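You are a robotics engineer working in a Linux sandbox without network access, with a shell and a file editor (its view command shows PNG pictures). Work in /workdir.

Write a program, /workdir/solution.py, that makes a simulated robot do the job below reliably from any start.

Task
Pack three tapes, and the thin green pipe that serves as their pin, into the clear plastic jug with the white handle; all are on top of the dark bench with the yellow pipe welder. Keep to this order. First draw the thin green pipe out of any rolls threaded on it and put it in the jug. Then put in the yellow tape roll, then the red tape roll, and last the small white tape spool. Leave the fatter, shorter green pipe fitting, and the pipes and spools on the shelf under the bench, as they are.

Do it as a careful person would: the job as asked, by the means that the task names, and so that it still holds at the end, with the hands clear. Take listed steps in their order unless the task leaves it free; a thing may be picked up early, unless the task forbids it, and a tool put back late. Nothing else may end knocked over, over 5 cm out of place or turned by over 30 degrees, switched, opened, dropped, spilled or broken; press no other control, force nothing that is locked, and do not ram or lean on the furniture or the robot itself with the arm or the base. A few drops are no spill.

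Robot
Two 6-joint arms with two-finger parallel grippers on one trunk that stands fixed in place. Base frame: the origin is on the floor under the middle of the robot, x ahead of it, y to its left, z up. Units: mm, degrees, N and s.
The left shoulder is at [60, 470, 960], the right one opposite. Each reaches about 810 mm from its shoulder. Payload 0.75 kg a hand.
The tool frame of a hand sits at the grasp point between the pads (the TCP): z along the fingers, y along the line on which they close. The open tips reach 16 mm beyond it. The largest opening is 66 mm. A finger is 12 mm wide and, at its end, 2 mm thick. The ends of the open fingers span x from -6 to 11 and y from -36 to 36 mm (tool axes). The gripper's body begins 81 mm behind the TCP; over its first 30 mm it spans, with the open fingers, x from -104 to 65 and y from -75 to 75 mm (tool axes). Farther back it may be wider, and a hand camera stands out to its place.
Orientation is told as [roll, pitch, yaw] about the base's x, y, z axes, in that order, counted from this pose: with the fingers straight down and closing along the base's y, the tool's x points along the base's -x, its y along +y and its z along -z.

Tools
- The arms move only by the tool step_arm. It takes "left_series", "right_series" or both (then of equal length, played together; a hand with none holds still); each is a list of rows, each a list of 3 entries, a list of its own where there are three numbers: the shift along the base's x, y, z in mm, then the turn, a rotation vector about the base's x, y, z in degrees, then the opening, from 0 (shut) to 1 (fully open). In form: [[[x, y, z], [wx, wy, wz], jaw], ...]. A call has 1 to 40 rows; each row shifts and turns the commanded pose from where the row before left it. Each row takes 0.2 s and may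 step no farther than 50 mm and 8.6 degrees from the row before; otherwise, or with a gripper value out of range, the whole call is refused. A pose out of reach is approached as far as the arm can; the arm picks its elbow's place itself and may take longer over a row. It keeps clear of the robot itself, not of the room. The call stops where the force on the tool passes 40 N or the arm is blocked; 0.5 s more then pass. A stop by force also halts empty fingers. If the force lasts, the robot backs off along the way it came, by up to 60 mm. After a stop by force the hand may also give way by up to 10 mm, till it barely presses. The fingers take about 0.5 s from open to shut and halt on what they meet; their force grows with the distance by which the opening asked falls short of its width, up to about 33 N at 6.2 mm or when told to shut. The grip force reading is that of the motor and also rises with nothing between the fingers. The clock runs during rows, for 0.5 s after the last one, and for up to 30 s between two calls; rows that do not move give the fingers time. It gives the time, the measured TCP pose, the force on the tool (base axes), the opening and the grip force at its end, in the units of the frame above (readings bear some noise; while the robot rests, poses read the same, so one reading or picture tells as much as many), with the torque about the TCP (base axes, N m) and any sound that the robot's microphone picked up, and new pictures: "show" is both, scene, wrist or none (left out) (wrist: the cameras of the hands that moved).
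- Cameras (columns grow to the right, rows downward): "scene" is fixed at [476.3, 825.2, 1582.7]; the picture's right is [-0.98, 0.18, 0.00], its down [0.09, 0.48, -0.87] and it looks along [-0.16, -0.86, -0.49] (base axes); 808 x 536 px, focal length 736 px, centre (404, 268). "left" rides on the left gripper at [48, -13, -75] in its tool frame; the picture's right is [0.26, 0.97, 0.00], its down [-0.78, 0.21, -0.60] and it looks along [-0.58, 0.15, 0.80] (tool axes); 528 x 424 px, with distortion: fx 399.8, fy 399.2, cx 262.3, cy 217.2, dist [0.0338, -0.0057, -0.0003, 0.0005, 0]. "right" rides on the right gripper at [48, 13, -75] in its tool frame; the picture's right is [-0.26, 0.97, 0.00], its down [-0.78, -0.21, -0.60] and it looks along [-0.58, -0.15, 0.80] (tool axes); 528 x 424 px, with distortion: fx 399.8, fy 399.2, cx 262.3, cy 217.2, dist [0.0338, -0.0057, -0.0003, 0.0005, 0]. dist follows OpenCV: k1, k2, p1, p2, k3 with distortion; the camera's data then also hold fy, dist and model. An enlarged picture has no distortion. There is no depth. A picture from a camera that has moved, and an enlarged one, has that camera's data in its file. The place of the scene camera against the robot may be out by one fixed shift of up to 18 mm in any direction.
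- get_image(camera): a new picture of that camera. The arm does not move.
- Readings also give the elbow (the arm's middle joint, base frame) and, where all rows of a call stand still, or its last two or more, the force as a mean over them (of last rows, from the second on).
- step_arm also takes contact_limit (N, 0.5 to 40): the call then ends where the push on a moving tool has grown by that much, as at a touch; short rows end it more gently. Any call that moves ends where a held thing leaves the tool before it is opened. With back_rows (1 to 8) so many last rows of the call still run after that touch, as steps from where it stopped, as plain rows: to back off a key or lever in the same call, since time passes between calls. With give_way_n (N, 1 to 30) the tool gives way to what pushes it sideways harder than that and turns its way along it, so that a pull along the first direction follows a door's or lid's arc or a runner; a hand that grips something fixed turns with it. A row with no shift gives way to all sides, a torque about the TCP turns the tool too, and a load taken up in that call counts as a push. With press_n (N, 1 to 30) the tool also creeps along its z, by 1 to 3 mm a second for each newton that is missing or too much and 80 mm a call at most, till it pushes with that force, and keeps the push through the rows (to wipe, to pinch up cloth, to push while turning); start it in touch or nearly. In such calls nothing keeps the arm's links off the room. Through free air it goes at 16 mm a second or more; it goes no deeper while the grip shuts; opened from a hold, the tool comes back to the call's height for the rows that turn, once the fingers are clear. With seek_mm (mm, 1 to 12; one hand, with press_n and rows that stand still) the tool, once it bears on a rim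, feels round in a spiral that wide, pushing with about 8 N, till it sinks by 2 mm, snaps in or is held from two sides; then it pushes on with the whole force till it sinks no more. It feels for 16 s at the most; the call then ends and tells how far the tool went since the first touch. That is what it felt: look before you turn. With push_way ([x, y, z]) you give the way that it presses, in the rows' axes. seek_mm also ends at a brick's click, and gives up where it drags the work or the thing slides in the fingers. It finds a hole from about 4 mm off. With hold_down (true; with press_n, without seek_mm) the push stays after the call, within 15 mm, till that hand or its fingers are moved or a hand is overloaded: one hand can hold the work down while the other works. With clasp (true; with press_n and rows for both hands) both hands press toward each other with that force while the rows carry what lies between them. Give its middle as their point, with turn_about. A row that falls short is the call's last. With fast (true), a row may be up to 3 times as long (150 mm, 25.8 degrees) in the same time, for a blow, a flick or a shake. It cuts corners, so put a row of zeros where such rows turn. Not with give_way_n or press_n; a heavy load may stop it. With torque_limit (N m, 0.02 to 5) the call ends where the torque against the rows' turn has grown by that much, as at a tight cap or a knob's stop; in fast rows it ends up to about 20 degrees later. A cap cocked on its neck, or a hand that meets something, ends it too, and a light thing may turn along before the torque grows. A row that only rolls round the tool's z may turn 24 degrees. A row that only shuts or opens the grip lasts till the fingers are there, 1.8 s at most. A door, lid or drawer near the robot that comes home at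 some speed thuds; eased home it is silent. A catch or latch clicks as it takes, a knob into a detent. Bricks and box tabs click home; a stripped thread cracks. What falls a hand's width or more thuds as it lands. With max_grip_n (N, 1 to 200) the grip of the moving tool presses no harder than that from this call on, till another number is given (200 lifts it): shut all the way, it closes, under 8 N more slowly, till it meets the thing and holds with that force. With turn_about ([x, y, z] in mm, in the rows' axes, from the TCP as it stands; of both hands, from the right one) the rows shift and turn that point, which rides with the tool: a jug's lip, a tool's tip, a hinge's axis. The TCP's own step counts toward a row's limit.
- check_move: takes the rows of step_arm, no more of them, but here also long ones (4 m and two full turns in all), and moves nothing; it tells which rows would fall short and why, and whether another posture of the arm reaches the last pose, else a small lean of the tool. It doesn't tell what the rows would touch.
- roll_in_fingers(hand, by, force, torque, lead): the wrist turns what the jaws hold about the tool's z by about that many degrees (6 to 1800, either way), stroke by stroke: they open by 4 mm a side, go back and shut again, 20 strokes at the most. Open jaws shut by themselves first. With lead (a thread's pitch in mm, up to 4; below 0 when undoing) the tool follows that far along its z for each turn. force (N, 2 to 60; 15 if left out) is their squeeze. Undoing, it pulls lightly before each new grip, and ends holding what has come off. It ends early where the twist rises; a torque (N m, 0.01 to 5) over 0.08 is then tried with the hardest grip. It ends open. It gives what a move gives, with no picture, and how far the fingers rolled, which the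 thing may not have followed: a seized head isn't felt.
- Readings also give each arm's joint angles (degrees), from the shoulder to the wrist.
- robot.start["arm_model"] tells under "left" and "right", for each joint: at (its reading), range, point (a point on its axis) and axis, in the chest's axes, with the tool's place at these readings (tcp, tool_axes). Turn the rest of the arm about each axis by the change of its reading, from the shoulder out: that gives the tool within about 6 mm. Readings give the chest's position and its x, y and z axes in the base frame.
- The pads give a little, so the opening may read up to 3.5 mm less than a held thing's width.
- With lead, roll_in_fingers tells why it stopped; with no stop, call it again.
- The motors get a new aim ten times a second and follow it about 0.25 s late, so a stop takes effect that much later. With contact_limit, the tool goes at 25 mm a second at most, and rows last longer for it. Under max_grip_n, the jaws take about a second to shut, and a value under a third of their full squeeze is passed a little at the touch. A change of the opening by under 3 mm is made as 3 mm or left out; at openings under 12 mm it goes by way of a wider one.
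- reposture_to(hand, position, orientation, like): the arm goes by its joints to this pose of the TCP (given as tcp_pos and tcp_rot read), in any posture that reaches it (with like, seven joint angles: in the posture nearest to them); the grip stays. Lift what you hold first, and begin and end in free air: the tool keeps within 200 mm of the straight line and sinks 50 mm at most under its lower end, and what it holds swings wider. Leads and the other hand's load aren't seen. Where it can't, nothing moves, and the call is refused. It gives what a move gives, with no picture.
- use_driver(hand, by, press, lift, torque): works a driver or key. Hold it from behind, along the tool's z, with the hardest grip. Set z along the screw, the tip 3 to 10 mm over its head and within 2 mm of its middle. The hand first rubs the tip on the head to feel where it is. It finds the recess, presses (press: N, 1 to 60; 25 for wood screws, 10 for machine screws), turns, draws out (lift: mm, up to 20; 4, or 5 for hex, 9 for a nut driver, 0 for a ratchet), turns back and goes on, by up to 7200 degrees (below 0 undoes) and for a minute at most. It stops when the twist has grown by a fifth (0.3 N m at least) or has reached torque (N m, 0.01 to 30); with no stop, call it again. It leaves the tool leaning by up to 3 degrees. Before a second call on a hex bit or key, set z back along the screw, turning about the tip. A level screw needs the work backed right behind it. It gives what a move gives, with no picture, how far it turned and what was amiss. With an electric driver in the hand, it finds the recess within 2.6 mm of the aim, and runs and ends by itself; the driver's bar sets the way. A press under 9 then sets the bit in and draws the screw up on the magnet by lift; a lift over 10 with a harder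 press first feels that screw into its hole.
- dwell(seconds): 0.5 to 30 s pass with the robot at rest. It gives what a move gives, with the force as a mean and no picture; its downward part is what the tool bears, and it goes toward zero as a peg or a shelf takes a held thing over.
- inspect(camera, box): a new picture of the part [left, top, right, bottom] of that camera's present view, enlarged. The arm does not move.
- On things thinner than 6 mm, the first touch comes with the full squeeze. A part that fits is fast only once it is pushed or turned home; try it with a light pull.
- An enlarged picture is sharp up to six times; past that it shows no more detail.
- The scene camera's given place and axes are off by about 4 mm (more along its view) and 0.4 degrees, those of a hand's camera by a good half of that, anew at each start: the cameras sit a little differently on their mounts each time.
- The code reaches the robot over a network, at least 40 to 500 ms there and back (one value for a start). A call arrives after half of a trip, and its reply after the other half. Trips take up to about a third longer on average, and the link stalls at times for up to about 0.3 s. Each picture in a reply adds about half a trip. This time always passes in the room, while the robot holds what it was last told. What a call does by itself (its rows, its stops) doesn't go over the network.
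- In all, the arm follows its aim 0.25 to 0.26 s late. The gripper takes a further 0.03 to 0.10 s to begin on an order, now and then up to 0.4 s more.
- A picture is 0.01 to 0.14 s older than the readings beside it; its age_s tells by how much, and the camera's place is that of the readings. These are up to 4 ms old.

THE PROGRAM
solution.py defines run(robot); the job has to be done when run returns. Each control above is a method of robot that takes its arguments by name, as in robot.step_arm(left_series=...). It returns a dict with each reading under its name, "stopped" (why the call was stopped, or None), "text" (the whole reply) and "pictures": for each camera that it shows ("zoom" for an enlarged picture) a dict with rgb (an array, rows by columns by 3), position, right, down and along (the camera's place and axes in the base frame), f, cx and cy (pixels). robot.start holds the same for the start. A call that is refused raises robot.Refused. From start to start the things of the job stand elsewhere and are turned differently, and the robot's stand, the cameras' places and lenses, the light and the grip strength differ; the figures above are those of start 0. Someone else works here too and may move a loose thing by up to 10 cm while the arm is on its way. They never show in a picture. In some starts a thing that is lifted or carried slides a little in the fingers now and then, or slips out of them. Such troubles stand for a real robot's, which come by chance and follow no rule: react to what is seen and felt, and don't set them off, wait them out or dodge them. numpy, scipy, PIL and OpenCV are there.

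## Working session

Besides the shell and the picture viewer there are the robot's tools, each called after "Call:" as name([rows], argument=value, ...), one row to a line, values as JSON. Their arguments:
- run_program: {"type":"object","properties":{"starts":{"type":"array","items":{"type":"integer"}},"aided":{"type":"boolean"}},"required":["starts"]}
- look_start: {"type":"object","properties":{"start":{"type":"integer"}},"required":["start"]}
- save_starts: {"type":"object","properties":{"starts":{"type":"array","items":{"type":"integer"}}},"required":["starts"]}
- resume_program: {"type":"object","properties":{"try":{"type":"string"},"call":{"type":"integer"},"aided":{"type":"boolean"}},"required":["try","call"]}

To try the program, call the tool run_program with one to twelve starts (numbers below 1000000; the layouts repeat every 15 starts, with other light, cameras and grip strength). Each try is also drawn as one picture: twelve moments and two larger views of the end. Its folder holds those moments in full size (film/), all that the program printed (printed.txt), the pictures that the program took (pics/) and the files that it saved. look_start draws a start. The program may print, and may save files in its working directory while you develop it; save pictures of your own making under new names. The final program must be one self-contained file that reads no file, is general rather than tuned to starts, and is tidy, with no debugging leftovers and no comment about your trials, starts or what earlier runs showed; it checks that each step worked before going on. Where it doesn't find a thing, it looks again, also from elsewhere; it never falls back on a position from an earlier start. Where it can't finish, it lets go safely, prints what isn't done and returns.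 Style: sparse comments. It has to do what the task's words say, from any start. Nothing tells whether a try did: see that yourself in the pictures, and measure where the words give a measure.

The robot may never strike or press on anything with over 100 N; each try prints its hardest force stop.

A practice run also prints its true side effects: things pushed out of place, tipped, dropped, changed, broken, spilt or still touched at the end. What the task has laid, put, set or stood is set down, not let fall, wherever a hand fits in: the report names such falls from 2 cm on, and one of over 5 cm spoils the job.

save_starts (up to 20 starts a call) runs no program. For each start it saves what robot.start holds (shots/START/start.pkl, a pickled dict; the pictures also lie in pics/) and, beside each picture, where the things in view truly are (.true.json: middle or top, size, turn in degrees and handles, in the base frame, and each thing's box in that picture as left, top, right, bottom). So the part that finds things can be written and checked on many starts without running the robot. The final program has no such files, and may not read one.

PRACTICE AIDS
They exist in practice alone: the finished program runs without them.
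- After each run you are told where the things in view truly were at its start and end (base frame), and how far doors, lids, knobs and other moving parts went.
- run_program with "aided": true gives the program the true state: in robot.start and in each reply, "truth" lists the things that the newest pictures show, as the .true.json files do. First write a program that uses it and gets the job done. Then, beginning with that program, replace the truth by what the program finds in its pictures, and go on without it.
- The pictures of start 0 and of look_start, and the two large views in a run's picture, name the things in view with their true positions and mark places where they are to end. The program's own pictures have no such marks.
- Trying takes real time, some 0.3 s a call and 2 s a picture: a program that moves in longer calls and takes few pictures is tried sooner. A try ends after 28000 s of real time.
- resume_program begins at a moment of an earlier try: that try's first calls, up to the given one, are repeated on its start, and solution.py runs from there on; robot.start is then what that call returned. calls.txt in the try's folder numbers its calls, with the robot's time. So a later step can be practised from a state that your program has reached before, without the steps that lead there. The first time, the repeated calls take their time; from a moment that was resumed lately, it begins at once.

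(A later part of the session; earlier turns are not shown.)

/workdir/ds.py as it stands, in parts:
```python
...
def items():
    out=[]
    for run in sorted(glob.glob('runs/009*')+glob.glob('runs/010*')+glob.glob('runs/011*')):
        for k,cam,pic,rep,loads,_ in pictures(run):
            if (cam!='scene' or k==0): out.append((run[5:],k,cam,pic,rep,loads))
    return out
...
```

```bash
cd /workdir && cat src/e_arm.py src/f_plan.py
```

```text
def crowding(gap):
    return np.where(gap > 4, over(gap, 28, -10) + over(gap, 14, -3), np.inf)


class Arm:
    """Geometry and motion of one arm. Poses are true ones, as far as the pictures have told them."""

    UPPER, FORE, HAND, REACH = 305.9, 300.0, 199.7, 588.0
    # The lead in degrees that a command needs before each joint moves, and its stiffness in N mm a degree.
    STICTION, STIFFNESS = np.array([0.15, 1.0, 0.6, 0, 0, 0]), 5000.0

    def __init__(self, world, side):
        sign = 1 if side == "left" else -1
        self.world, self.side, self.shoulder = world, side, np.array([60.0, 470 * sign, 960])
        self.boxes = np.sort(HAND * [1, -sign, 1], axis=1)
        self.eye, self.gaze = np.array([48, -13 * sign, -75]), unit([-0.58, 0.15 * sign, 0.8])
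        self.body = np.vstack([box_points(box, step) for box, step in zip(self.boxes, (15, 15, 24, 28, 36))])
        self.jaw, self.load, self.pressing = self.read("gripper_width"), {}, None
        self.slack, self.error, self.offsets, self.drift = np.zeros((4, 6))

    def read(self, key):
        return np.array(self.world.reply[f"{self.side}_{key}"], float)

    def reading(self):
        turn = Rotation.from_euler("xyz", self.read("tcp_rot"), degrees=True)
        return self.read("tcp_pos"), turn.as_matrix() @ FINGERS_DOWN

    def pose(self):
        return shifted(*self.reading(), self.error)

    def aloft(self):
        return self.pose()[0][2] > self.world.bench + 170

    def angles(self, p, R):
        """The joint angles that will be read when the hand truly is at poses."""
        return self.solve(*shifted(p, R, -self.drift)) - self.offsets

    def pose_at(self, q):
        return shifted(*self.chain(q + self.offsets)[2:], self.drift)

    def solve(self, p, R):
        """Waist, shoulder, elbow, forearm roll, wrist bend and hand roll for poses."""
        wrist = p - self.HAND * R[..., 2] - self.shoulder
        cosine = (dot(wrist, wrist) - self.UPPER ** 2 - self.FORE ** 2) / (2 * self.UPPER * self.FORE)
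        elbow = np.arccos(np.clip(cosine, -1, 1))
        lean = angle_between(wrist, UP) - np.degrees(np.arctan2(np.sin(elbow), self.UPPER / self.FORE + np.cos(elbow)))
        waist, elbow = heading_of(wrist), np.degrees(elbow)
        M = np.swapaxes(euler(waist, lean + elbow, 0), -1, -2) @ R
        hand = heading_of(M[..., 2]), angle_between(M[..., 2], UP), heading_of(M[..., 2, :] * [-1, 1, 1])
        return np.stack([waist, lean, elbow, *hand], -1)

    def chain(self, q):
        """The elbow, the wrist, and the pose that would be read at joint angles."""
        waist, lean, bend, *hand = np.moveaxis(q, -1, 0)
        elbow = self.shoulder + self.UPPER * euler(waist, lean, 0)[..., 2]
        fore = euler(waist, lean + bend, 0)
        wrist, R = elbow + self.FORE * fore[..., 2], fore @ euler(*hand)
        return elbow, wrist, wrist + self.HAND * R[..., 2], R

    def jacobian(self):
        p, R = self.chain(self.solve(*self.reading()) + np.eye(7, 6, -1) / 10)[2:]
        return 10 * np.hstack([p[1:] - p[0], turn_of(R[1:] @ R[0].T)]).T

    def points(self, opening):
        """The load and the fingertips, then the rest of the hand, in tool axes."""
        fingers = [np.vstack([finger_points(opening, sign, heights, 3) for sign in (-1, 1)])
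                   for heights in ([16, 6, -6, -20], [-33, -45, -55, -68])]
        load = [placed(SHAPES[name].points, *pose) for name, pose in self.load.items()]
        return np.vstack(load + fingers[:1]), np.vstack([fingers[1], self.body])

    def distance(self, points, p, R, opening):
        q = (points - p) @ R
        gaps = [length(q - np.clip(q, *box)) for box in self.boxes]
        q[..., 1] = abs(q[..., 1]) - opening / 2
        return np.min(gaps + [length(q - np.clip(q, *box)) for box in FINGER_BOXES], 0)

    def whole_distance(self, points, pose=None):
        pose = pose or self.pose()
        elbow, wrist = self.chain(self.angles(*pose))[:2]
        along = np.clip((points - wrist) @ (elbow - wrist) / self.FORE ** 2, 0, 1)
        forearm = length(points - wrist - along[..., None] * (elbow - wrist)) - 40
        return np.minimum(self.distance(points, *pose, self.jaw), forearm)

    def strain(self, p, R):
        """Grows toward the ends of the joints and toward a straight elbow or wrist."""
        q = self.angles(p, R)
        lean, elbow, roll, bend, twist = q[:, 1], q[:, 2], abs(q[:, 3]), q[:, 4], abs(q[:, 5])
        cost = over(elbow, 52, -20) + over(elbow, 35, -4) + over(lean, 66, 8)
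        cost += over(bend, 28, -10) + over(bend, 105, 10) + (roll ** 2 + twist ** 2) / 100 ** 2
        able = (elbow > 25) & (elbow < 140) & (lean < 75) & (bend > 13) & (bend < 121) & (roll < 155) & (twist < 155)
        return np.where(able, cost, np.inf)

    def clearance(self, p, R, opening, brush=(), ignore=()):
        """The least gap at each pose. Fingertips and load may brush what is named in brush."""
        tips, rest = self.points(opening)
        elbow, wrist = self.chain(self.angles(p, R))[:2]
        forearm = wrist[:, None] + np.linspace(0, 1, 9)[:, None] * (elbow - wrist)[:, None]
        points = np.concatenate([placed(np.vstack([tips, rest]), p, R), forearm], 1)
        thickness = np.r_[np.zeros(len(tips) + len(rest)), np.full(9, 32)]
        gap = np.full(len(p), 60.0)
        for name, distance in self.world.obstacles(self):
            if name not in ignore:
                first = len(tips) if name in brush else 0
                gap = np.minimum(gap, (distance(points[:, first:]) - thickness[first:]).min(1))
        return gap

    def rate(self, p, R, opening, brush=(), ignore=()):
        cost = self.strain(p, R)
        able = np.flatnonzero(np.isfinite(cost))
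        for k in range(0, len(able), 200):
            part = able[k:k + 200]
            cost[part] += crowding(self.clearance(p[part], R[part], opening, brush, ignore))
        return cost

    def within_reach(self, p, R):
        """Leans the hand outward where the wrist would be too far from the shoulder."""
        span, way = length(p - self.shoulder), unit(p - self.shoulder)
        cosine = (span ** 2 + self.HAND ** 2 - self.REACH ** 2) / (2 * span * self.HAND)
        excess = np.maximum(angle_between(R[..., 2], way) - np.degrees(np.arccos(np.clip(cosine, -1, 1))), 0)
        return rotation(excess[..., None] * unit(np.cross(R[..., 2], way))) @ R

    def line(self, start, end, stride):
        (p0, R0), (p1, R1) = start, end
        turn = turn_of(R1 @ R0.T)
        s = np.linspace(0, 1, int(max(length(p1 - p0) / stride, length(turn) / 5)) + 2)[1:, None]
        p = p0 + s * (p1 - p0)
        return self.angles(p, self.within_reach(p, rotation(s * turn) @ R0))

    def sweep(self, a, b, brush, ignore, arch=0):
        """An even move of the joints, or one arched by the shoulder, with its gaps and a cost that grows with length,
        closeness and carrying off the bench."""
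        steps = np.hypot(length(np.diff(self.chain(np.linspace(a, b, 9))[2], axis=0)).sum() / 22, abs(b - a).max() / 9)
        q = np.linspace(a, b, int(steps) + 2)[1:]
        q[:, 1] -= arch * np.sin(np.linspace(0, np.pi, len(q) + 1)[1:])
        p, R = self.pose_at(q)
        gap = np.minimum(self.clearance(p, R, self.jaw, brush, ignore), self.world.bench + 420 - p[:, 2])
        overhang = over(p[:, 0], self.world.front() - 20, -25) if self.load else 0
        return q, gap, steps * (1 + (over(gap, 50, -7) + overhang).mean())

    def route(self, p, R, brush=(), ignore=()):
        ends, sides = (self.pose(), (p, R)), []
        gaps = [self.clearance(at[None], axes[None], self.jaw, brush, ignore)[0] for at, axes in ends]
        least_gap = min(10, *gaps) - 3
        for order, (at, axes) in zip((1, -1), ends):
            up, back = grid([0, 40, 90, 150, 210], [0, 60, 130])
            stops = at + up[:, None] * UP + back[:, None] * unit((axes[:, 0] - axes[:, 2]) * [1, 1, 0])
            leaning = self.within_reach(stops, np.tile(axes, (len(stops), 1, 1)))
            able = (self.strain(stops, leaning) < 9) & (stops[:, 2] < self.world.bench + 360)
            able[0] = True
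            q = self.angles(stops[able], leaning[able])
            sides.append([(stop, self.sweep(*[q[0], stop][::order], brush, ignore)) for stop in q])
        pairs = sorted(itertools.product(*sides), key=lambda pair: pair[0][1][2] + pair[1][1][2])
        best, least = None, np.inf
        for arch, ((a, first), (b, last)) in itertools.product((0, 9), pairs):
            if first[2] + last[2] + abs(b - a).max() / 9 + 4 * arch < least:
                legs = [first, self.sweep(a, b, brush, ignore, arch), last]
                cost = sum(leg[2] for leg in legs) + 4 * arch
                if cost < least and min(leg[1].min() for leg in legs) > least_gap:
                    best, least = [leg for leg in legs if leg[2] > 0.1], cost
        if best is None:
            raise Setback(f"the {self.side} hand has no free way")
        return [np.concatenate([leg[k] for leg in best]) for k in (0, 1)] if best else ([], [])

    def rows(self, q):
        """Rows from the present joint angles through others, with a lead where a joint turns round."""
        q = np.vstack([self.angles(*self.pose()), q])
        slack, anchor = [self.slack], q[0]
        for now in q[1:]:
            moved = abs(now - anchor) > 0.15
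            slack.append(np.where(moved, np.sign(now - anchor) * self.STICTION, slack[-1]))
            anchor = np.where(moved, now, anchor)
        self.slack = slack[-1]
        p, R = self.chain(q + slack)[2:]
        steps = zip(np.diff(p, axis=0), turn_of(R[1:] @ R[:-1].transpose(0, 2, 1)))
        return [row for step in steps for row in self.split(*step)]

    def split(self, shift=(0, 0, 0), turn=(0, 0, 0), count=1):
        count = max(count, int(max(length(shift) / 45, length(turn) / 8)) + 1)
        jaw = float(np.clip(self.jaw / OPEN, 0, 1))
        return [[[float(v) / count for v in shift], [float(v) / count for v in turn], jaw]] * count

    def bear(self, force, anchor):
        """Adds a force on what the hand touches, and takes back its sideways force and its drift from an anchor."""
        (now, axes), (levers, hinges) = self.pose(), np.split(self.jacobian().T, 2, 1)
        torque = np.degrees(levers @ force)
        slack = np.where(abs(torque) > 100 * length(force), np.sign(torque) * self.STICTION, self.slack)
        torque += np.degrees(levers @ (0.25 * self.read("wrist_force") * [1, 1, 0])) * bool(self.pressing)
        lead = torque / self.STIFFNESS + slack - self.slack
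        step = np.array([lead @ levers + 0.6 * (anchor[0] - now) * [1, 1, 0],
                         lead @ hinges + 0.4 * turn_of(anchor[1] @ axes.T)])
        steps, before, start = self.pressing or (0, self.slack, self.reading()[0])
        self.pressing, self.slack = (steps + step, before, start), slack
        self.send(self.split(*step, 2))

    def relax(self):
        """Takes back the force that bear has built up, as far as the hand has not followed it."""
        if self.pressing:
            (shift, turn), self.slack, start = self.pressing
            self.pressing = None
            self.send(self.split(self.reading()[0] - start - shift, -turn, 3))

    def send(self, rows):
        for k in range(0, len(rows), 40):
            stopped = self.world.call("step_arm", **{self.side + "_series": rows[k:k + 40]})["stopped"]
            for arm in self.world.arms.values() if stopped else ():
                arm.slack, arm.pressing = np.zeros(6), None
            if self.load and (self.read("gripper_width") < 6 or "left the tool" in str(stopped)):
                self.world.drop(self)
                raise Setback(f"the {self.side} hand lost what it held")
            if stopped:
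                raise Stop(stopped)

    def glide(self, p, R, stride=10):
        self.send(self.rows(self.line(self.pose(), (p, R), stride)))

    def settle(self, p, R, tolerance=2.5, tries=4):
        """The joints are soft and stick, so what is left over is commanded again."""
        for _ in range(tries):
            now, axes = self.pose()
            if length(p - now) < tolerance and length(turn_of(R @ axes.T)) < 3:
                break
            self.glide(p, R)

    def travel(self, p, R, brush=(), jaw=None):
        """Goes in long calls through free air, and in short ones that correct each other close to things.
        Below the jug's rim it looks between them whether all still stands where it did."""
        self.jaw = jaw or self.jaw
        way, gap = self.route(p, R, brush)
        done, last = 0, self.angles(*self.pose())
        height = self.chain(np.vstack([last, *way]))[2][:, 2] - self.world.bench
        wary = (height[1:] < SHAPES["jug"].height + 25) & (np.diff(height) < 5) & (not self.load)
        while done < len(way):
            count = 1
            while (done + count < len(way) and count < (max(gap[done:done + count + 1].min(), 0) / 17) ** 2.5
                   and not (wary[done + count] and (count > 4 or not wary[done]))):
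                count += 1
            if wary[done] and len(way) - done > 2:
                self.world.check(self)
            part = way[done:done + count]
            self.send(self.rows(part + np.linspace(1, 0, count + 1)[1:, None] * (self.angles(*self.pose()) - last)))
            done, last = done + count, part[-1]
        self.settle(p, R, 6, 2)

    def shift(self, way, tolerance=8):
        p, R = self.pose()
        self.settle(p + way, self.within_reach(p + way, R), tolerance, 2)

    def withdraw(self):
        """Leaves whatever the hand is among, by the freest way up or back, and the jug straight up."""
        (p, R), world = self.pose(), self.world
        tips = placed(self.points(self.jaw)[0], p, R)
        if "jug" in world.pose and world.distance_to("jug")(tips).min() < -8:
            return self.shift((world.bench + SHAPES["jug"].height + 25 - tips[:, 2].min()) * UP, 15)
        ways = unit(np.array([[0.2], [0.7], [2], [20]]) * UP - R[:, 2])
        at = (p + np.arange(15, 76, 15)[:, None, None] * ways).reshape(-1, 3)
        gaps = self.clearance(at, np.tile(R, (len(at), 1, 1)), self.jaw).reshape(-1, len(ways))
        step = 15 * ways[np.minimum(gaps, 15).sum(0).argmax()]
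        hand = placed(np.vstack(self.points(self.jaw)), p + np.arange(5)[:, None] * step, R)
        apart = world.other(self).whole_distance(hand).min(1)
        self.shift(np.cumprod(apart[1:] > min(apart[0] - 2, 8)).sum() * step, 14)

    def grip(self, opening):
        self.jaw = opening
        try:
            self.send(self.split(count=2))
        except Stop:
            self.send(self.split(count=2))
class Poses:
    def __init__(self, p, R, opening, cost):
        self.p, self.R, self.opening, self.cost = p, R, opening, cost

    def rated(self, arm, brush, ignore=()):
        return self.cost + arm.rate(self.p, self.R, self.opening, brush, ignore)

    def rated_at(self, shifts, arm):
        """The costs if the thing stood elsewhere and the other arm were out of the way."""
        p, R = (shifts[:, None] + self.p).reshape(-1, 3), np.tile(self.R, (len(shifts), 1, 1))
        return self.cost + arm.rate(p, R, self.opening, ("bench",), ORDER + ("arm",)).reshape(len(shifts), -1)


def upward(R):
    """Axes for a ring whose z points up rather than down and whose x runs downhill."""
    z = R[:, 2] * (1 if R[2, 2] >= 0 else -1)
    x = unit(np.cross(np.cross(UP, z), z)) if z[2] < 0.9999 else np.array([1.0, 0, 0])
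    return np.stack([x, np.cross(z, x), z], -1)


def grasps(world, name):
    """The pipe is taken near an end, a roll by its wall, the spool across, and a tape on edge by its faces."""
    shape, (centre, axes) = SHAPES[name], world.pose[name]
    axes = upward(axes)
    middle, headings = (shape.radius + shape.hole) / 2, np.arange(0, 360, 15)
    least_tilt = 0 if axes[2, 2] > 0.97 else -40
    if name == "pipe":
        lying = axes[2, 2] < 0.8
        heading, tilt, end, spin = grid(headings, [25, 35, 45, 60, 75, 90] if lying else [15, 25, 35, 45, 55, 65],
                                        [-1, 1] if lying else [1], [0, 180] if lying else [0])
        R = hand_axes(heading, np.where(end > 0, tilt, 180 - tilt), spin)
        at, opening, cost = end[:, None] * (shape.height / 2 - 13) * UP, 38, ((tilt - 42) / 24) ** 2
    elif axes[2, 2] < 0.6:
        heading, spin = grid(headings, [-90, 90])
        R = hand_axes(heading, 90, spin)
        at, opening, cost = -(middle - 4) * level(heading), shape.height + 26, 0 * heading
    elif shape.radius > 29:
        heading, tilt, side = grid(headings, np.arange(least_tilt, 41, 10), [-1, 1])
        R = hand_axes(heading, tilt)
        at = side[:, None] * middle * R[:, :, 1] + (shape.height / 2 - 5.5) * UP
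        opening, cost = 38, over(abs(tilt), 15, 14)
    else:
        heading, tilt = grid(headings, np.arange(least_tilt, 51, 10))
        R = hand_axes(heading, tilt)
        at, opening, cost = np.zeros((len(R), 3)) + UP, OPEN, over(abs(tilt), 15, 20)
    p, R = centre + (at - R @ [3.3, 0, 9]) @ axes.T, axes @ R
    tips = np.vstack([finger_points(opening, sign, [16]) for sign in (-1, 1)])
    low = np.maximum(world.bench + 2 - placed(tips, p, R)[..., 2].min(1), 0)
    for roll in set(ORDER[1:]) - world.lost if name == "pipe" else ():
        cost = cost + over(world.distance_to(roll)(p + R @ [3.3, 0, 9]), 22, -3)
    cost = cost + over(low, 1, 2) + over(angle_between(R[:, :, 2], -UP), 50, 12)
    return Poses(p + low[:, None] * UP, R, opening, np.where(low < 7, cost, np.inf))


def forks(world):
    """The open fingertips lie on the top roll, one on either side of the pipe."""
    name = world.top_roll()
    heading, tilt = grid(np.arange(0, 360, 7.5), [58, 66, 74])
    R = hand_axes(heading, tilt)
    top = world.pose[name][0] + SHAPES[name].height / 2 * UP
    return Poses(top - R @ [9, 0, 14.5], R, 46, over(tilt, 66, -14))


def teamwork(puller, holder, shifts, fork=None):
    """The cost of each fork pose together with each grasp of the pipe, for each shift of the stack."""
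    world, pull = puller.world, grasps(puller.world, "pipe")
    if fork:
        holding = np.zeros((1, 1))
    else:
        fork = forks(world)
        ready = Poses(fork.p + 40 * unit(0.3 * UP - fork.R[:, :, 2]), fork.R, fork.opening, 0)
        holding = fork.rated_at(shifts, holder) + ready.rated_at(shifts, holder) / 2
    pulling = pull.rated_at(shifts, puller) + pull.rated_at(shifts + 50 * UP, puller) / 2
    pulling += over(length(world.pose["pipe"][0] + shifts - puller.shoulder), 600, 80)[:, None]
    able = np.flatnonzero(np.isfinite(pulling).any(0))
    tips, rest = puller.points(pull.opening)
    points = placed(np.vstack([tips, rest]), pull.p[able], pull.R[able])
    grace = np.repeat([14, -4], [len(tips), len(rest)])
    together = np.full((len(fork.p), len(pull.p)), np.inf)
    for k in np.flatnonzero(np.isfinite(holding).any(0) & (len(able) > 0)):
        gaps = [holder.distance(points + lift * UP, fork.p[k], fork.R[k], fork.opening) + grace for lift in (0, 45, 90)]
        together[k, able] = crowding(np.min(gaps, (0, 2)))
    return holding[:, :, None] + pulling[:, None] + together


def landings(world, name, hold, axes, places, costs):
    """Hand poses that stand a held thing on the bench at one of some places, with its axes as given but for a turn."""
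    place, angle = grid(np.arange(len(places)), np.arange(-180, 180, 7.5))
    R = rotation(angle[:, None] * UP) @ axes @ hold[1].T
    centre = places[place] * [1, 1, 0] + (world.bench + SHAPES[name].rest_height(axes)) * UP
    return Poses(centre - R @ hold[0], R, 20, costs[place] + (angle / 120) ** 2)


def erect(hold, axes):
    top = axes[:, 2] * -np.sign(hold[0] @ hold[1][:, 2])
    return rotation(unit(np.cross(top, UP)) * angle_between(top, UP)) @ axes


def release(arm, name, hold, opening):
    """The pose that lets a held thing farthest down into the jug, and its cost. The pipe goes in aslant, so that
    it does not stay standing and catch a roll."""
    jug, shape = SHAPES["jug"], SHAPES[name]
    foot = arm.world.pose["jug"][0] - jug.height / 2 * UP
    heading, tilt, spin = grid(heading_of(foot - arm.shoulder) + np.arange(-40, 41, 20), np.arange(0, 81, 5),
                               np.arange(-75, 76, 25) if name == "pipe" else [0])
    R = hand_axes(heading, tilt, spin)
    R = R[np.isfinite(arm.strain(np.tile(foot + 120 * UP - 25 * unit(foot - arm.shoulder), (len(R), 1)), R))]
    offsets = np.stack(grid(*[np.arange(-24, 25, 6.0)] * 2, [0]), -1)
    offsets = offsets[length(offsets) < 25]
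    fingers = [finger_points(opening, sign, np.arange(16, -74, -8.0), 3) for sign in (-1, 1)]
    hand = np.vstack(fingers + [arm.body[arm.body[:, 2] > -135]])
    best = np.inf, None, None
    for axes in R:
        thing, parts = placed(shape.points, *hold) @ axes.T, hand @ axes.T
        p = offsets - axes @ hold[0] * [1, 1, 0]
        needs = [jug.lowest(length((p[:, None] + q)[..., :2]), margin) - q[:, 2]
                 for q, margin in ((thing, 7), (parts, 9))]
        p[:, 2] = np.hstack(needs).max(1)
        inside = length((p[:, None] + thing)[..., :2]).max(1) < jug.radius - jug.wall - 9
        cost = (p[:, 2] + thing[:, 2].min() - jug.floor) / 25 + arm.strain(foot + p, np.tile(axes, (len(p), 1, 1)))
        if name == "pipe":
            axis = upward(axes @ hold[1])[:, 2]
            base, way = (offsets - shape.height / 2 * axis)[:, :2], unit(axis[:2])
            run = np.sqrt(np.maximum((base @ way) ** 2 + jug.foot ** 2 - dot(base, base), 0)) - base @ way
            cost += over(run, 82, -8) + over(angle_between(axis, UP), 30, -5)
        cost = np.where(inside, cost + over(length(offsets), 0, 40), np.inf)
        if cost.min() < best[0]:
            best = cost.min(), foot + p[cost.argmin()], axes
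    return best


def lookouts(arm, target, turn):
    swing, slope, away = grid(np.arange(-75, 76, 15), [15, 25, 35, 45, 55], [310, 370, 430, 500])
    heading = heading_of(target - arm.shoulder) + swing
    R = hand_axes(heading, slope - 31)
    ray = np.sin(np.radians(slope))[:, None] * level(heading) - np.cos(np.radians(slope))[:, None] * UP
    p = target - away[:, None] * ray - R @ (arm.eye * [1, 0, 1])
    cost = ((swing - turn) / 25) ** 2 + ((slope - 42) / 15) ** 2 + ((away - 370) / 60) ** 2
    height = p[:, 2] - arm.world.bench
    return Poses(p, R, OPEN, cost + over(height, 280, 20) + over(height, 200, -25))


def hidden(arm, poses, points, claims):
    """The share of some white points that each lookout misses: out of frame, behind its fingers or the other hand,
    or against the pale floor."""
    world, other, eye = arm.world, arm.world.other(arm), poses.p + poses.R @ arm.eye
    rays = unit((points - eye[:, None]) @ poses.R)
    sights = arm.eye + np.arange(50, 131, 10)[:, None, None, None] * rays
    gaps = arm.distance(sights, np.zeros(3), np.eye(3), OPEN).min(0)
    missed = np.maximum(ramp(gaps, 9, 2), ramp(angle_between(rays, arm.gaze), 24, 30))
    ground = eye[:, :1] + (points[:, 0] - eye[:, :1]) * (eye[:, 2:] - world.bench) / (eye[:, 2:] - points[:, 2])
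    missed = np.maximum(missed, 0.6 * ramp(world.front() - ground, 50, 100))
    lines = points + np.linspace(0.1, 0.7, 10)[:, None, None, None] * (eye[:, None] - points)
    for pose in claims:
        missed = np.maximum(missed, 0.4 * (other.whole_distance(lines, pose).min(0) < 8))
    return missed.mean(1)


def path_into_jug(arm, name, hold, opening):
    _, p, R = release(arm, name, hold, opening)
    if p is None:
        raise Setback(f"the {arm.side} hand cannot reach into the jug")
    tips = np.vstack([placed(SHAPES[name].points, *hold), arm.points(opening)[0]])
    lowest = tips[(tips @ R[2]).argmin()]
    lift = max(arm.world.bench + SHAPES["jug"].height + 25 - (p + R @ lowest)[2], 0) * UP
    axes = arm.within_reach(p + lift, R)
    return (p + lift + (R - axes) @ lowest, axes), (p, R)
```

Call:
run_program(starts=[522,523,524,600,601,602,603,604,605,606,607,608], aided=false)

```text
start 522: the program ran to its end; ended at 274 s after 221 calls; force stops 0; side effects: none; picture: runs/032_start522/film.png
truly, at the start (base frame, mm): short water pipe middle [438.0, -140.0, 915.0], turned -90.0 degrees; plastic jug middle [427.0, 169.0, 935.0], turned -3.0 degrees; insulating tape middle [440.0, -140.0, 904.0], turned 90.0 degrees; insulating tape middle [440.0, -140.0, 885.0], turned 90.0 degrees; thread tape middle [438.0, -140.0, 868.0], turned 90.0 degrees; pipe socket fitting middle [488.0, -300.0, 908.0], turned -90.0 degrees
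truly, at the end (base frame, mm): short water pipe middle [408.0, 170.0, 905.0], turned -49.0 degrees; plastic jug middle [427.0, 170.0, 935.0], turned -3.0 degrees; insulating tape middle [421.0, 161.0, 873.0], turned 50.0 degrees; insulating tape middle [408.0, 197.0, 896.0], turned 167.0 degrees; thread tape middle [385.0, 152.0, 893.0], turned 125.0 degrees; pipe welder switch middle [550.0, 75.0, 903.0], turned to -0.0 degrees (shut 0.0, open 50.0); pipe welder middle [608.0, -50.0, 906.0], turned -90.0 degrees; pipe socket fitting middle [488.0, -300.0, 908.0], turned -90.0 degrees
truly, parts that move: pipe welder switch turns from 0 (shut) to 50 (open) degrees: -0 at the start, -0 to -0 on the way, -0 at the end; hose seals drawer slides from 0 (shut) to 179 (open) mm: 0 at the start, 0 to 0 on the way, 0 at the end

start 523: the program ran to its end; ended at 252 s after 187 calls; force stops 0; side effects: none; picture: runs/032_start523/film.png
truly, at the start (base frame, mm): short water pipe middle [488.0, -140.0, 915.0], turned -90.0 degrees; plastic jug middle [479.0, -31.0, 935.0], turned 5.0 degrees; insulating tape middle [490.0, -140.0, 904.0], turned 90.0 degrees; insulating tape middle [490.0, -140.0, 885.0], turned 90.0 degrees; thread tape middle [488.0, -140.0, 868.0], turned 90.0 degrees; pipe socket fitting middle [538.0, -300.0, 908.0], turned -90.0 degrees
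truly, at the end (base frame, mm): short water pipe middle [451.0, -30.0, 905.0], turned -105.0 degrees; plastic jug middle [480.0, -30.0, 935.0], turned 5.0 degrees; insulating tape middle [460.0, -50.0, 873.0], turned 79.0 degrees; insulating tape middle [479.0, -21.0, 901.0], turned 78.0 degrees; thread tape middle [480.0, -47.0, 929.0], turned 36.0 degrees; pipe socket fitting middle [538.0, -300.0, 908.0], turned -90.0 degrees; pipe welder switch middle [600.0, 75.0, 903.0], turned to -0.0 degrees (shut 0.0, open 50.0); pipe welder middle [658.0, -50.0, 906.0], turned -90.0 degrees; plumbing rag middle [462.0, -499.0, 869.0], its own corners [[461.0, -448.0, 861.0], [458.0, -454.0, 862.0], [437.0, -464.0, 861.0], [425.0, -457.0, 861.0]], 28% lying open
truly, parts that move: pipe welder switch turns from 0 (shut) to 50 (open) degrees: -0 at the start, -0 to -0 on the way, -0 at the end; hose seals drawer slides from 0 (shut) to 179 (open) mm: 0 at the start, 0 to 0 on the way, 0 at the end; tile wedges drawer slides from 0 (shut) to 179 (open) mm: 0 at the start, 0 to 0 on the way, 0 at the end; hot clips drawer slides from 0 (shut) to 179 (open) mm: 0 at the start, 0 to 0 on the way, 0 at the end

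start 524: the program ran to its end; ended at 295 s after 209 calls; force stops 0; side effects: none; picture: runs/032_start524/film.png
truly, at the start (base frame, mm): short water pipe middle [488.0, -140.0, 915.0], turned -90.0 degrees; plastic jug middle [467.0, 50.0, 935.0], turned 81.0 degrees; insulating tape middle [490.0, -140.0, 904.0], turned 90.0 degrees; insulating tape middle [490.0, -140.0, 885.0], turned 90.0 degrees; thread tape middle [488.0, -140.0, 868.0], turned 90.0 degrees; pipe socket fitting middle [538.0, -300.0, 908.0], turned -90.0 degrees
truly, at the end (base frame, mm): short water pipe middle [465.0, 27.0, 904.0], turned -129.0 degrees; plastic jug middle [468.0, 46.0, 935.0], turned 84.0 degrees; insulating tape middle [445.0, 4.0, 894.0], turned 136.0 degrees; insulating tape middle [481.0, 50.0, 894.0], turned 148.0 degrees; thread tape middle [489.0, 7.0, 915.0], turned 122.0 degrees; pipe socket fitting middle [538.0, -300.0, 908.0], turned -90.0 degrees; pipe welder switch middle [600.0, 75.0, 903.0], turned to -0.0 degrees (shut 0.0, open 50.0); pipe welder middle [658.0, -50.0, 906.0], turned -90.0 degrees
truly, parts that move: pipe welder switch turns from 0 (shut) to 50 (open) degrees: -0 at the start, -0 to -0 on the way, -0 at the end; hose seals drawer slides from 0 (shut) to 179 (open) mm: 0 at the start, 0 to 0 on the way, 0 at the end

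start 600: the program ran to its end; ended at 214 s after 169 calls; force stops 0; side effects: none; picture: runs/032_start600/film.png
truly, at the start (base frame, mm): short water pipe middle [438.0, -190.0, 915.0], turned -90.0 degrees; plastic jug middle [447.0, 54.0, 935.0], turned -93.0 degrees; insulating tape middle [440.0, -190.0, 904.0], turned 90.0 degrees; insulating tape middle [440.0, -190.0, 885.0], turned 90.0 degrees; thread tape middle [438.0, -190.0, 868.0], turned 90.0 degrees; pipe socket fitting middle [488.0, -350.0, 908.0], turned -90.0 degrees
truly, at the end (base frame, mm): short water pipe middle [447.0, 77.0, 905.0], turned -100.0 degrees; plastic jug middle [447.0, 54.0, 935.0], turned -93.0 degrees; insulating tape middle [432.0, 69.0, 873.0], turned 142.0 degrees; insulating tape middle [456.0, 101.0, 896.0], turned 131.0 degrees; thread tape middle [465.0, 48.0, 893.0], turned 175.0 degrees; pipe welder switch middle [550.0, 25.0, 903.0], turned to -0.0 degrees (shut 0.0, open 50.0); pipe welder middle [608.0, -100.0, 906.0], turned -90.0 degrees
truly, parts that move: pipe welder switch turns from 0 (shut) to 50 (open) degrees: -0 at the start, -0 to -0 on the way, -0 at the end; hose seals drawer slides from 0 (shut) to 179 (open) mm: 0 at the start, 0 to 0 on the way, 0 at the end

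start 601: the program ran to its end; ended at 223 s after 174 calls; force stops 0; side effects: none; picture: runs/032_start601/film.png
truly, at the start (base frame, mm): short water pipe middle [388.0, -140.0, 915.0], turned -90.0 degrees; plastic jug middle [382.0, 140.0, 935.0], turned 48.0 degrees; insulating tape middle [390.0, -140.0, 904.0], turned 90.0 degrees; insulating tape middle [390.0, -140.0, 885.0], turned 90.0 degrees; thread tape middle [388.0, -140.0, 868.0], turned 90.0 degrees; pipe socket fitting middle [438.0, -300.0, 908.0], turned -90.0 degrees; plumbing rag middle [362.0, -499.0, 869.0], its own corners [[361.0, -448.0, 861.0], [358.0, -454.0, 862.0], [337.0, -464.0, 861.0], [325.0, -457.0, 861.0]], 28% lying open
truly, at the end (base frame, mm): short water pipe middle [360.0, 126.0, 904.0], turned 84.0 degrees; plastic jug middle [378.0, 142.0, 935.0], turned 44.0 degrees; insulating tape middle [388.0, 146.0, 894.0], turned -55.0 degrees; insulating tape middle [357.0, 149.0, 937.0], turned 58.0 degrees; thread tape middle [337.0, 108.0, 890.0], turned 127.0 degrees; pipe welder switch middle [500.0, 75.0, 903.0], turned to -0.0 degrees (shut 0.0, open 50.0); pipe welder middle [558.0, -50.0, 906.0], turned -90.0 degrees; pipe socket fitting middle [438.0, -300.0, 908.0], turned -90.0 degrees
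truly, parts that move: pipe welder switch turns from 0 (shut) to 50 (open) degrees: -0 at the start, -0 to -0 on the way, -0 at the end

start 602: the program ran to its end; ended at 212 s after 165 calls; force stops 0; side effects: none; picture: runs/032_start602/film.png
truly, at the start (base frame, mm): short water pipe middle [439.0, -140.0, 915.0], turned -90.0 degrees; plastic jug middle [436.0, 54.0, 935.0], turned 156.0 degrees; insulating tape middle [440.0, -140.0, 904.0], turned 90.0 degrees; insulating tape middle [440.0, -140.0, 885.0], turned 90.0 degrees; thread tape middle [438.0, -140.0, 868.0], turned 90.0 degrees; pipe socket fitting middle [488.0, -300.0, 908.0], turned -90.0 degrees
truly, at the end (base frame, mm): short water pipe middle [454.0, 46.0, 903.0], turned -103.0 degrees; plastic jug middle [437.0, 53.0, 935.0], turned 156.0 degrees; insulating tape middle [430.0, 29.0, 894.0], turned 123.0 degrees; insulating tape middle [476.0, 50.0, 894.0], turned 129.0 degrees; thread tape middle [469.0, 26.0, 927.0], turned 155.0 degrees; pipe welder switch middle [550.0, 75.0, 903.0], turned to -0.0 degrees (shut 0.0, open 50.0); pipe socket fitting middle [488.0, -300.0, 908.0], turned -90.0 degrees; pipe welder middle [608.0, -50.0, 906.0], turned -90.0 degrees
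truly, parts that move: pipe welder switch turns from 0 (shut) to 50 (open) degrees: -0 at the start, -0 to -0 on the way, -0 at the end; hose seals drawer slides from 0 (shut) to 179 (open) mm: 0 at the start, 0 to 0 on the way, 0 at the end; hot clips drawer slides from 0 (shut) to 179 (open) mm: 0 at the start, 0 to 0 on the way, 0 at the end

start 603: the program ran to its end; ended at 227 s after 150 calls; force stops 0; side effects: none; picture: runs/032_start603/film.png
truly, at the start (base frame, mm): short water pipe middle [438.0, -140.0, 915.0], turned -90.0 degrees; plastic jug middle [407.0, 80.0, 935.0], turned 82.0 degrees; insulating tape middle [440.0, -140.0, 904.0], turned 90.0 degrees; insulating tape middle [440.0, -140.0, 885.0], turned 90.0 degrees; thread tape middle [438.0, -140.0, 868.0], turned 90.0 degrees; pipe socket fitting middle [488.0, -300.0, 908.0], turned -90.0 degrees
truly, at the end (base frame, mm): short water pipe middle [404.0, 57.0, 904.0], turned 162.0 degrees; plastic jug middle [407.0, 80.0, 935.0], turned 82.0 degrees; insulating tape middle [421.0, 82.0, 895.0], turned 126.0 degrees; insulating tape middle [389.0, 36.0, 894.0], turned 155.0 degrees; thread tape middle [389.0, 78.0, 918.0], turned 55.0 degrees; pipe socket fitting middle [488.0, -300.0, 908.0], turned -90.0 degrees; pipe welder switch middle [550.0, 75.0, 903.0], turned to -0.0 degrees (shut 0.0, open 50.0); pipe welder middle [608.0, -50.0, 906.0], turned -90.0 degrees
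truly, parts that move: pipe welder switch turns from 0 (shut) to 50 (open) degrees: -0 at the start, -0 to -0 on the way, -0 at the end; hose seals drawer slides from 0 (shut) to 179 (open) mm: 0 at the start, 0 to 0 on the way, 0 at the end; tile wedges drawer slides from 0 (shut) to 179 (open) mm: 0 at the start, 0 to 0 on the way, 0 at the end; hot clips drawer slides from 0 (shut) to 179 (open) mm: 0 at the start, 0 to 0 on the way, 0 at the end

start 604: the program ran to its end; ended at 277 s after 194 calls; force stops 0; side effects: none; picture: runs/032_start604/film.png
truly, at the start (base frame, mm): short water pipe middle [438.0, -190.0, 915.0], turned -90.0 degrees; plastic jug middle [437.0, -55.0, 935.0], turned 94.0 degrees; insulating tape middle [440.0, -190.0, 904.0], turned 90.0 degrees; insulating tape middle [440.0, -190.0, 885.0], turned 90.0 degrees; thread tape middle [438.0, -190.0, 868.0], turned 90.0 degrees; pipe socket fitting middle [488.0, -350.0, 908.0], turned -90.0 degrees
truly, at the end (base frame, mm): short water pipe middle [476.0, -62.0, 919.0], turned -137.0 degrees; plastic jug middle [438.0, -55.0, 935.0], turned 94.0 degrees; insulating tape middle [421.0, -82.0, 894.0], turned 63.0 degrees; insulating tape middle [443.0, -89.0, 894.0], turned 69.0 degrees; thread tape middle [439.0, -46.0, 890.0], turned -15.0 degrees; pipe socket fitting middle [488.0, -350.0, 908.0], turned -90.0 degrees; pipe welder switch middle [550.0, 25.0, 903.0], turned to -0.0 degrees (shut 0.0, open 50.0); pipe welder middle [608.0, -100.0, 906.0], turned -90.0 degrees
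truly, parts that move: pipe welder switch turns from 0 (shut) to 50 (open) degrees: -0 at the start, -0 to -0 on the way, -0 at the end

start 605: the program ran to its end; ended at 221 s after 181 calls; force stops 0; side effects: none; picture: runs/032_start605/film.png
truly, at the start (base frame, mm): short water pipe middle [489.0, -140.0, 915.0], turned -90.0 degrees; plastic jug middle [461.0, 33.0, 935.0], turned 8.0 degrees; insulating tape middle [490.0, -140.0, 904.0], turned 90.0 degrees; insulating tape middle [490.0, -140.0, 885.0], turned 90.0 degrees; thread tape middle [488.0, -140.0, 868.0], turned 90.0 degrees; pipe socket fitting middle [538.0, -300.0, 908.0], turned -90.0 degrees
truly, at the end (base frame, mm): short water pipe middle [442.0, 30.0, 903.0], turned -125.0 degrees; plastic jug middle [463.0, 33.0, 935.0], turned 9.0 degrees; insulating tape middle [461.0, 53.0, 895.0], turned 141.0 degrees; insulating tape middle [423.0, 6.0, 894.0], turned 139.0 degrees; thread tape middle [463.0, 20.0, 917.0], turned 118.0 degrees; pipe socket fitting middle [538.0, -300.0, 908.0], turned -90.0 degrees; pipe welder switch middle [600.0, 75.0, 903.0], turned to -0.0 degrees (shut 0.0, open 50.0); pipe welder middle [658.0, -50.0, 906.0], turned -90.0 degrees
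truly, parts that move: pipe welder switch turns from 0 (shut) to 50 (open) degrees: -0 at the start, -0 to -0 on the way, -0 at the end; hose seals drawer slides from 0 (shut) to 179 (open) mm: 0 at the start, 0 to 0 on the way, 0 at the end

start 606: the program ran to its end; ended at 257 s after 164 calls; force stops 0; side effects: none; picture: runs/032_start606/film.png
truly, at the start (base frame, mm): short water pipe middle [338.0, -140.0, 915.0], turned -90.0 degrees; plastic jug middle [335.0, 30.0, 935.0], turned 144.0 degrees; insulating tape middle [340.0, -140.0, 904.0], turned 90.0 degrees; insulating tape middle [340.0, -140.0, 885.0], turned 90.0 degrees; thread tape middle [338.0, -140.0, 868.0], turned 90.0 degrees; pipe socket fitting middle [388.0, -300.0, 908.0], turned -90.0 degrees; hose seals drawer middle [633.0, -100.0, 1400.0], slid to 0.0 (shut 0.0, open 179.0); pipe welder middle [508.0, -50.0, 906.0], turned -90.0 degrees; plumbing rag middle [312.0, -499.0, 869.0], its own corners [[311.0, -448.0, 861.0], [308.0, -454.0, 862.0], [287.0, -464.0, 861.0], [275.0, -457.0, 861.0]], 28% lying open
truly, at the end (base frame, mm): short water pipe middle [351.0, 17.0, 904.0], turned 151.0 degrees; plastic jug middle [333.0, 31.0, 935.0], turned 144.0 degrees; insulating tape middle [355.0, 45.0, 895.0], turned -165.0 degrees; insulating tape middle [341.0, -8.0, 895.0], turned 30.0 degrees; thread tape middle [327.0, 19.0, 918.0], turned 69.0 degrees; pipe socket fitting middle [388.0, -300.0, 908.0], turned -90.0 degrees; pipe welder switch middle [450.0, 75.0, 903.0], turned to -0.0 degrees (shut 0.0, open 50.0); pipe welder middle [508.0, -50.0, 906.0], turned -90.0 degrees; hose seals drawer middle [633.0, -100.0, 1400.0], slid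 to 0.0 (shut 0.0, open 179.0); plumbing rag middle [312.0, -499.0, 869.0], its own corners [[311.0, -448.0, 861.0], [308.0, -454.0, 862.0], [287.0, -464.0, 861.0], [275.0, -457.0, 861.0]], 28% lying open
truly, parts that move: hose seals drawer slides from 0 (shut) to 179 (open) mm: 0 at the start, 0 to 0 on the way, 0 at the end; pipe welder switch turns from 0 (shut) to 50 (open) degrees: -0 at the start, -0 to -0 on the way, -0 at the end; test pump lever turns from 0 (shut) to 26 (open) degrees: -0 at the start, -0 to -0 on the way, -0 at the end; cold stop cock turns from 0 (shut) to 90 (open) degrees: -0 at the start, -0 to -0 on the way, -0 at the end

start 607: the program ran to its end; ended at 197 s after 159 calls; force stops 0; side effects: none; picture: runs/032_start607/film.png
truly, at the start (base frame, mm): short water pipe middle [488.0, -140.0, 915.0], turned -90.0 degrees; plastic jug middle [483.0, 160.0, 935.0], turned 66.0 degrees; insulating tape middle [490.0, -140.0, 904.0], turned 90.0 degrees; insulating tape middle [490.0, -140.0, 885.0], turned 90.0 degrees; thread tape middle [488.0, -140.0, 868.0], turned 90.0 degrees; pipe socket fitting middle [538.0, -300.0, 908.0], turned -90.0 degrees
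truly, at the end (base frame, mm): short water pipe middle [466.0, 144.0, 904.0], turned -139.0 degrees; plastic jug middle [482.0, 163.0, 935.0], turned 65.0 degrees; insulating tape middle [486.0, 172.0, 930.0], turned 147.0 degrees; insulating tape middle [493.0, 149.0, 936.0], turned 149.0 degrees; thread tape middle [473.0, 143.0, 950.0], turned 150.0 degrees; pipe welder switch middle [600.0, 75.0, 903.0], turned to -0.0 degrees (shut 0.0, open 50.0); pipe socket fitting middle [538.0, -300.0, 908.0], turned -90.0 degrees; pipe welder middle [658.0, -50.0, 906.0], turned -90.0 degrees
truly, parts that move: pipe welder switch turns from 0 (shut) to 50 (open) degrees: -0 at the start, -0 to -0 on the way, -0 at the end

start 608: the program ran to its end; ended at 212 s after 158 calls; force stops 0; side effects: none; picture: runs/032_start608/film.png
truly, at the start (base frame, mm): short water pipe middle [388.0, -140.0, 915.0], turned -90.0 degrees; plastic jug middle [370.0, 59.0, 935.0], turned 95.0 degrees; insulating tape middle [390.0, -140.0, 904.0], turned 90.0 degrees; insulating tape middle [390.0, -140.0, 885.0], turned 90.0 degrees; thread tape middle [388.0, -140.0, 868.0], turned 90.0 degrees; pipe socket fitting middle [438.0, -300.0, 908.0], turned -90.0 degrees; plumbing rag middle [362.0, -499.0, 869.0], its own corners [[361.0, -448.0, 861.0], [358.0, -454.0, 862.0], [337.0, -464.0, 861.0], [325.0, -457.0, 861.0]], 28% lying open
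truly, at the end (base frame, mm): short water pipe middle [376.0, 38.0, 903.0], turned -157.0 degrees; plastic jug middle [374.0, 57.0, 935.0], turned 96.0 degrees; insulating tape middle [397.0, 56.0, 894.0], turned 132.0 degrees; insulating tape middle [351.0, 20.0, 894.0], turned 124.0 degrees; thread tape middle [394.0, 14.0, 917.0], turned -136.0 degrees; pipe socket fitting middle [438.0, -300.0, 908.0], turned -90.0 degrees; pipe welder switch middle [500.0, 75.0, 903.0], turned to -0.0 degrees (shut 0.0, open 50.0); pipe welder middle [558.0, -50.0, 906.0], turned -90.0 degrees
truly, parts that move: pipe welder switch turns from 0 (shut) to 50 (open) degrees: -0 at the start, -0 to -0 on the way, -0 at the end; hose seals drawer slides from 0 (shut) to 179 (open) mm: 0 at the start, 0 to 0 on the way, 0 at the end
```

```bash
cd /workdir && for d in runs/032_*; do echo "$d printed: $(wc -c < $d/printed.txt) same: $(cmp -s $d/solution.py solution.py && echo yes || echo no)"; done; ls runs/032_start522; head -c 1500 runs/032_start522/calls.txt; echo; tail -n 5 runs/032_start522/calls.txt | cut -c1-400; cat runs/032_start522/printed.txt | head
```

```text
runs/032_start522 printed: 0 same: yes
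runs/032_start523 printed: 0 same: yes
runs/032_start524 printed: 0 same: yes
runs/032_start600 printed: 0 same: yes
runs/032_start601 printed: 0 same: yes
runs/032_start602 printed: 0 same: yes
runs/032_start603 printed: 0 same: yes
runs/032_start604 printed: 0 same: yes
runs/032_start605 printed: 0 same: yes
runs/032_start606 printed: 0 same: yes
runs/032_start607 printed: 0 same: yes
runs/032_start608 printed: 0 same: yes
calls.txt
film
film.png
pics
printed.txt
solution.py
1 0.1 s get_image
2 2.4 s step_arm
3 2.4 s get_image
4 2.8 s get_image
5 7.5 s step_arm
6 8.2 s step_arm
7 8.3 s get_image
8 11.6 s step_arm
9 11.7 s get_image
10 17.8 s step_arm
11 18.6 s step_arm
12 22.4 s step_arm
13 24.1 s step_arm
14 24.2 s get_image
15 27.4 s step_arm
16 28.1 s step_arm
17 28.2 s get_image
18 29.7 s get_image
19 31.4 s step_arm
20 31.4 s get_image
21 32.9 s step_arm
22 33.9 s step_arm
23 34.6 s step_arm
24 35.8 s step_arm
25 37.0 s step_arm
26 41.6 s step_arm
27 41.7 s get_image
28 44.2 s step_arm
29 44.3 s get_image
30 46.1 s step_arm
31 46.1 s get_image
32 47.7 s step_arm
33 48.6 s step_arm
34 49.8 s step_arm
35 50.8 s step_arm
36 51.7 s step_arm
37 52.7 s step_arm
38 53.6 s step_arm
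39 54.6 s step_arm
40 55.5 s step_arm
41 56.5 s step_arm
42 57.5 s step_arm
43 58.4 s step_arm
44 59.8 s step_arm
45 61.8 s step_arm
46 62.9 s step_arm
47 64.1 s step_arm
48 65.1 s step_arm
49 66.5 s step_arm
50 66.6 s get_image
51 67.1 s get_image
52 72.4 s step_arm
53 74.2 s step_arm
54 74.9 s step_arm
55 78.7 s step_arm
56 80.5 s step_arm
57 81.2 s step_arm
58 81.3 s get_image
59 81.6 s get_image
60 83.0 s step_arm
61 83.8 s step_arm
62 84.8 s step_arm
63 86.0 s step_arm
64 87.1 s step_arm
65 88.8 s step_arm
66 89.7 s step_arm
67 91.1 s step_arm
68 92.6 s step_arm
69 94.0 s step_arm
70 95.8 s step_arm
71 95.9 s get_image
72 99.5 s step_arm
73 99.5 s get_image
74 101.4 s step_arm
75 101.4 s get_image
76 102.9 s step_arm
77 102.9 s get_image
78 103.3 s get_image
79 105.1
217 271.7 s step_arm
218 272.5 s step_arm
219 272.6 s get_image
220 273.0 s get_image
221 274.0 s get_image
```

```bash
cd /workdir && python3 - <<'P'
import numpy as np
# end poses as reported by run 032: jug middle, jug turn, pipe, tape, tape, spool
E={522:((427,170),-3,[(408,170,905),(421,161,873),(408,197,896),(385,152,893)]),
523:((480,-30),5,[(451,-30,905),(460,-50,873),(479,-21,901),(480,-47,929)]),
524:((468,46),84,[(465,27,904),(445,4,894),(481,50,894),(489,7,915)]),
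600:((447,54),-93,[(447,77,905),(432,69,873),(456,101,896),(465,48,893)]),
601:((378,142),44,[(360,126,904),(388,146,894),(357,149,937),(337,108,890)]),
602:((437,53),156,[(454,46,903),(430,29,894),(476,50,894),(469,26,927)]),
603:((407,80),82,[(404,57,904),(421,82,895),(389,36,894),(389,78,918)]),
604:((438,-55),94,[(476,-62,919),(421,-82,894),(443,-89,894),(439,-46,890)]),
605:((463,33),9,[(442,30,903),(461,53,895),(423,6,894),(463,20,917)]),
606:((333,31),144,[(351,17,904),(355,45,895),(341,-8,895),(327,19,918)]),
607:((482,163),65,[(466,144,904),(486,172,930),(493,149,936),(473,143,950)]),
608:((374,57),96,[(376,38,903),(397,56,894),(351,20,894),(394,14,917)])}
for s,(m,t,th) in E.items():
    ax=np.array(m)-22*np.array([np.cos(np.radians(t)),np.sin(np.radians(t))]); th=np.array(th)
    print(s,'off axis',np.linalg.norm(th[:,:2]-ax,axis=1).round(),'under rim',1010-th[:,2])
P
```

```text
522 off axis [ 3. 19. 26. 28.] under rim [105 137 114 117]
523 off axis [ 7. 18. 24. 27.] under rim [105 137 109  81]
524 off axis [ 3. 29. 30. 29.] under rim [106 116 116  95]
600 off axis [ 2. 18. 26. 33.] under rim [105 137 114 117]
601 off axis [ 2. 32. 23. 31.] under rim [106 116  73 120]
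602 off axis [ 4. 31. 20. 22.] under rim [107 116 116  83]
603 off axis [ 1. 29. 27. 25.] under rim [106 115 116  92]
604 off axis [39. 19. 13. 31.] under rim [ 91 116 116 120]
605 off axis [ 1. 31. 30. 24.] under rim [107 115 116  93]
606 off axis [ 1. 27. 28. 24.] under rim [106 115 115  92]
607 off axis [ 7. 32. 21.  0.] under rim [106  80  74  60]
608 off axis [ 3. 29. 29. 28.] under rim [107 116 116  93]
```

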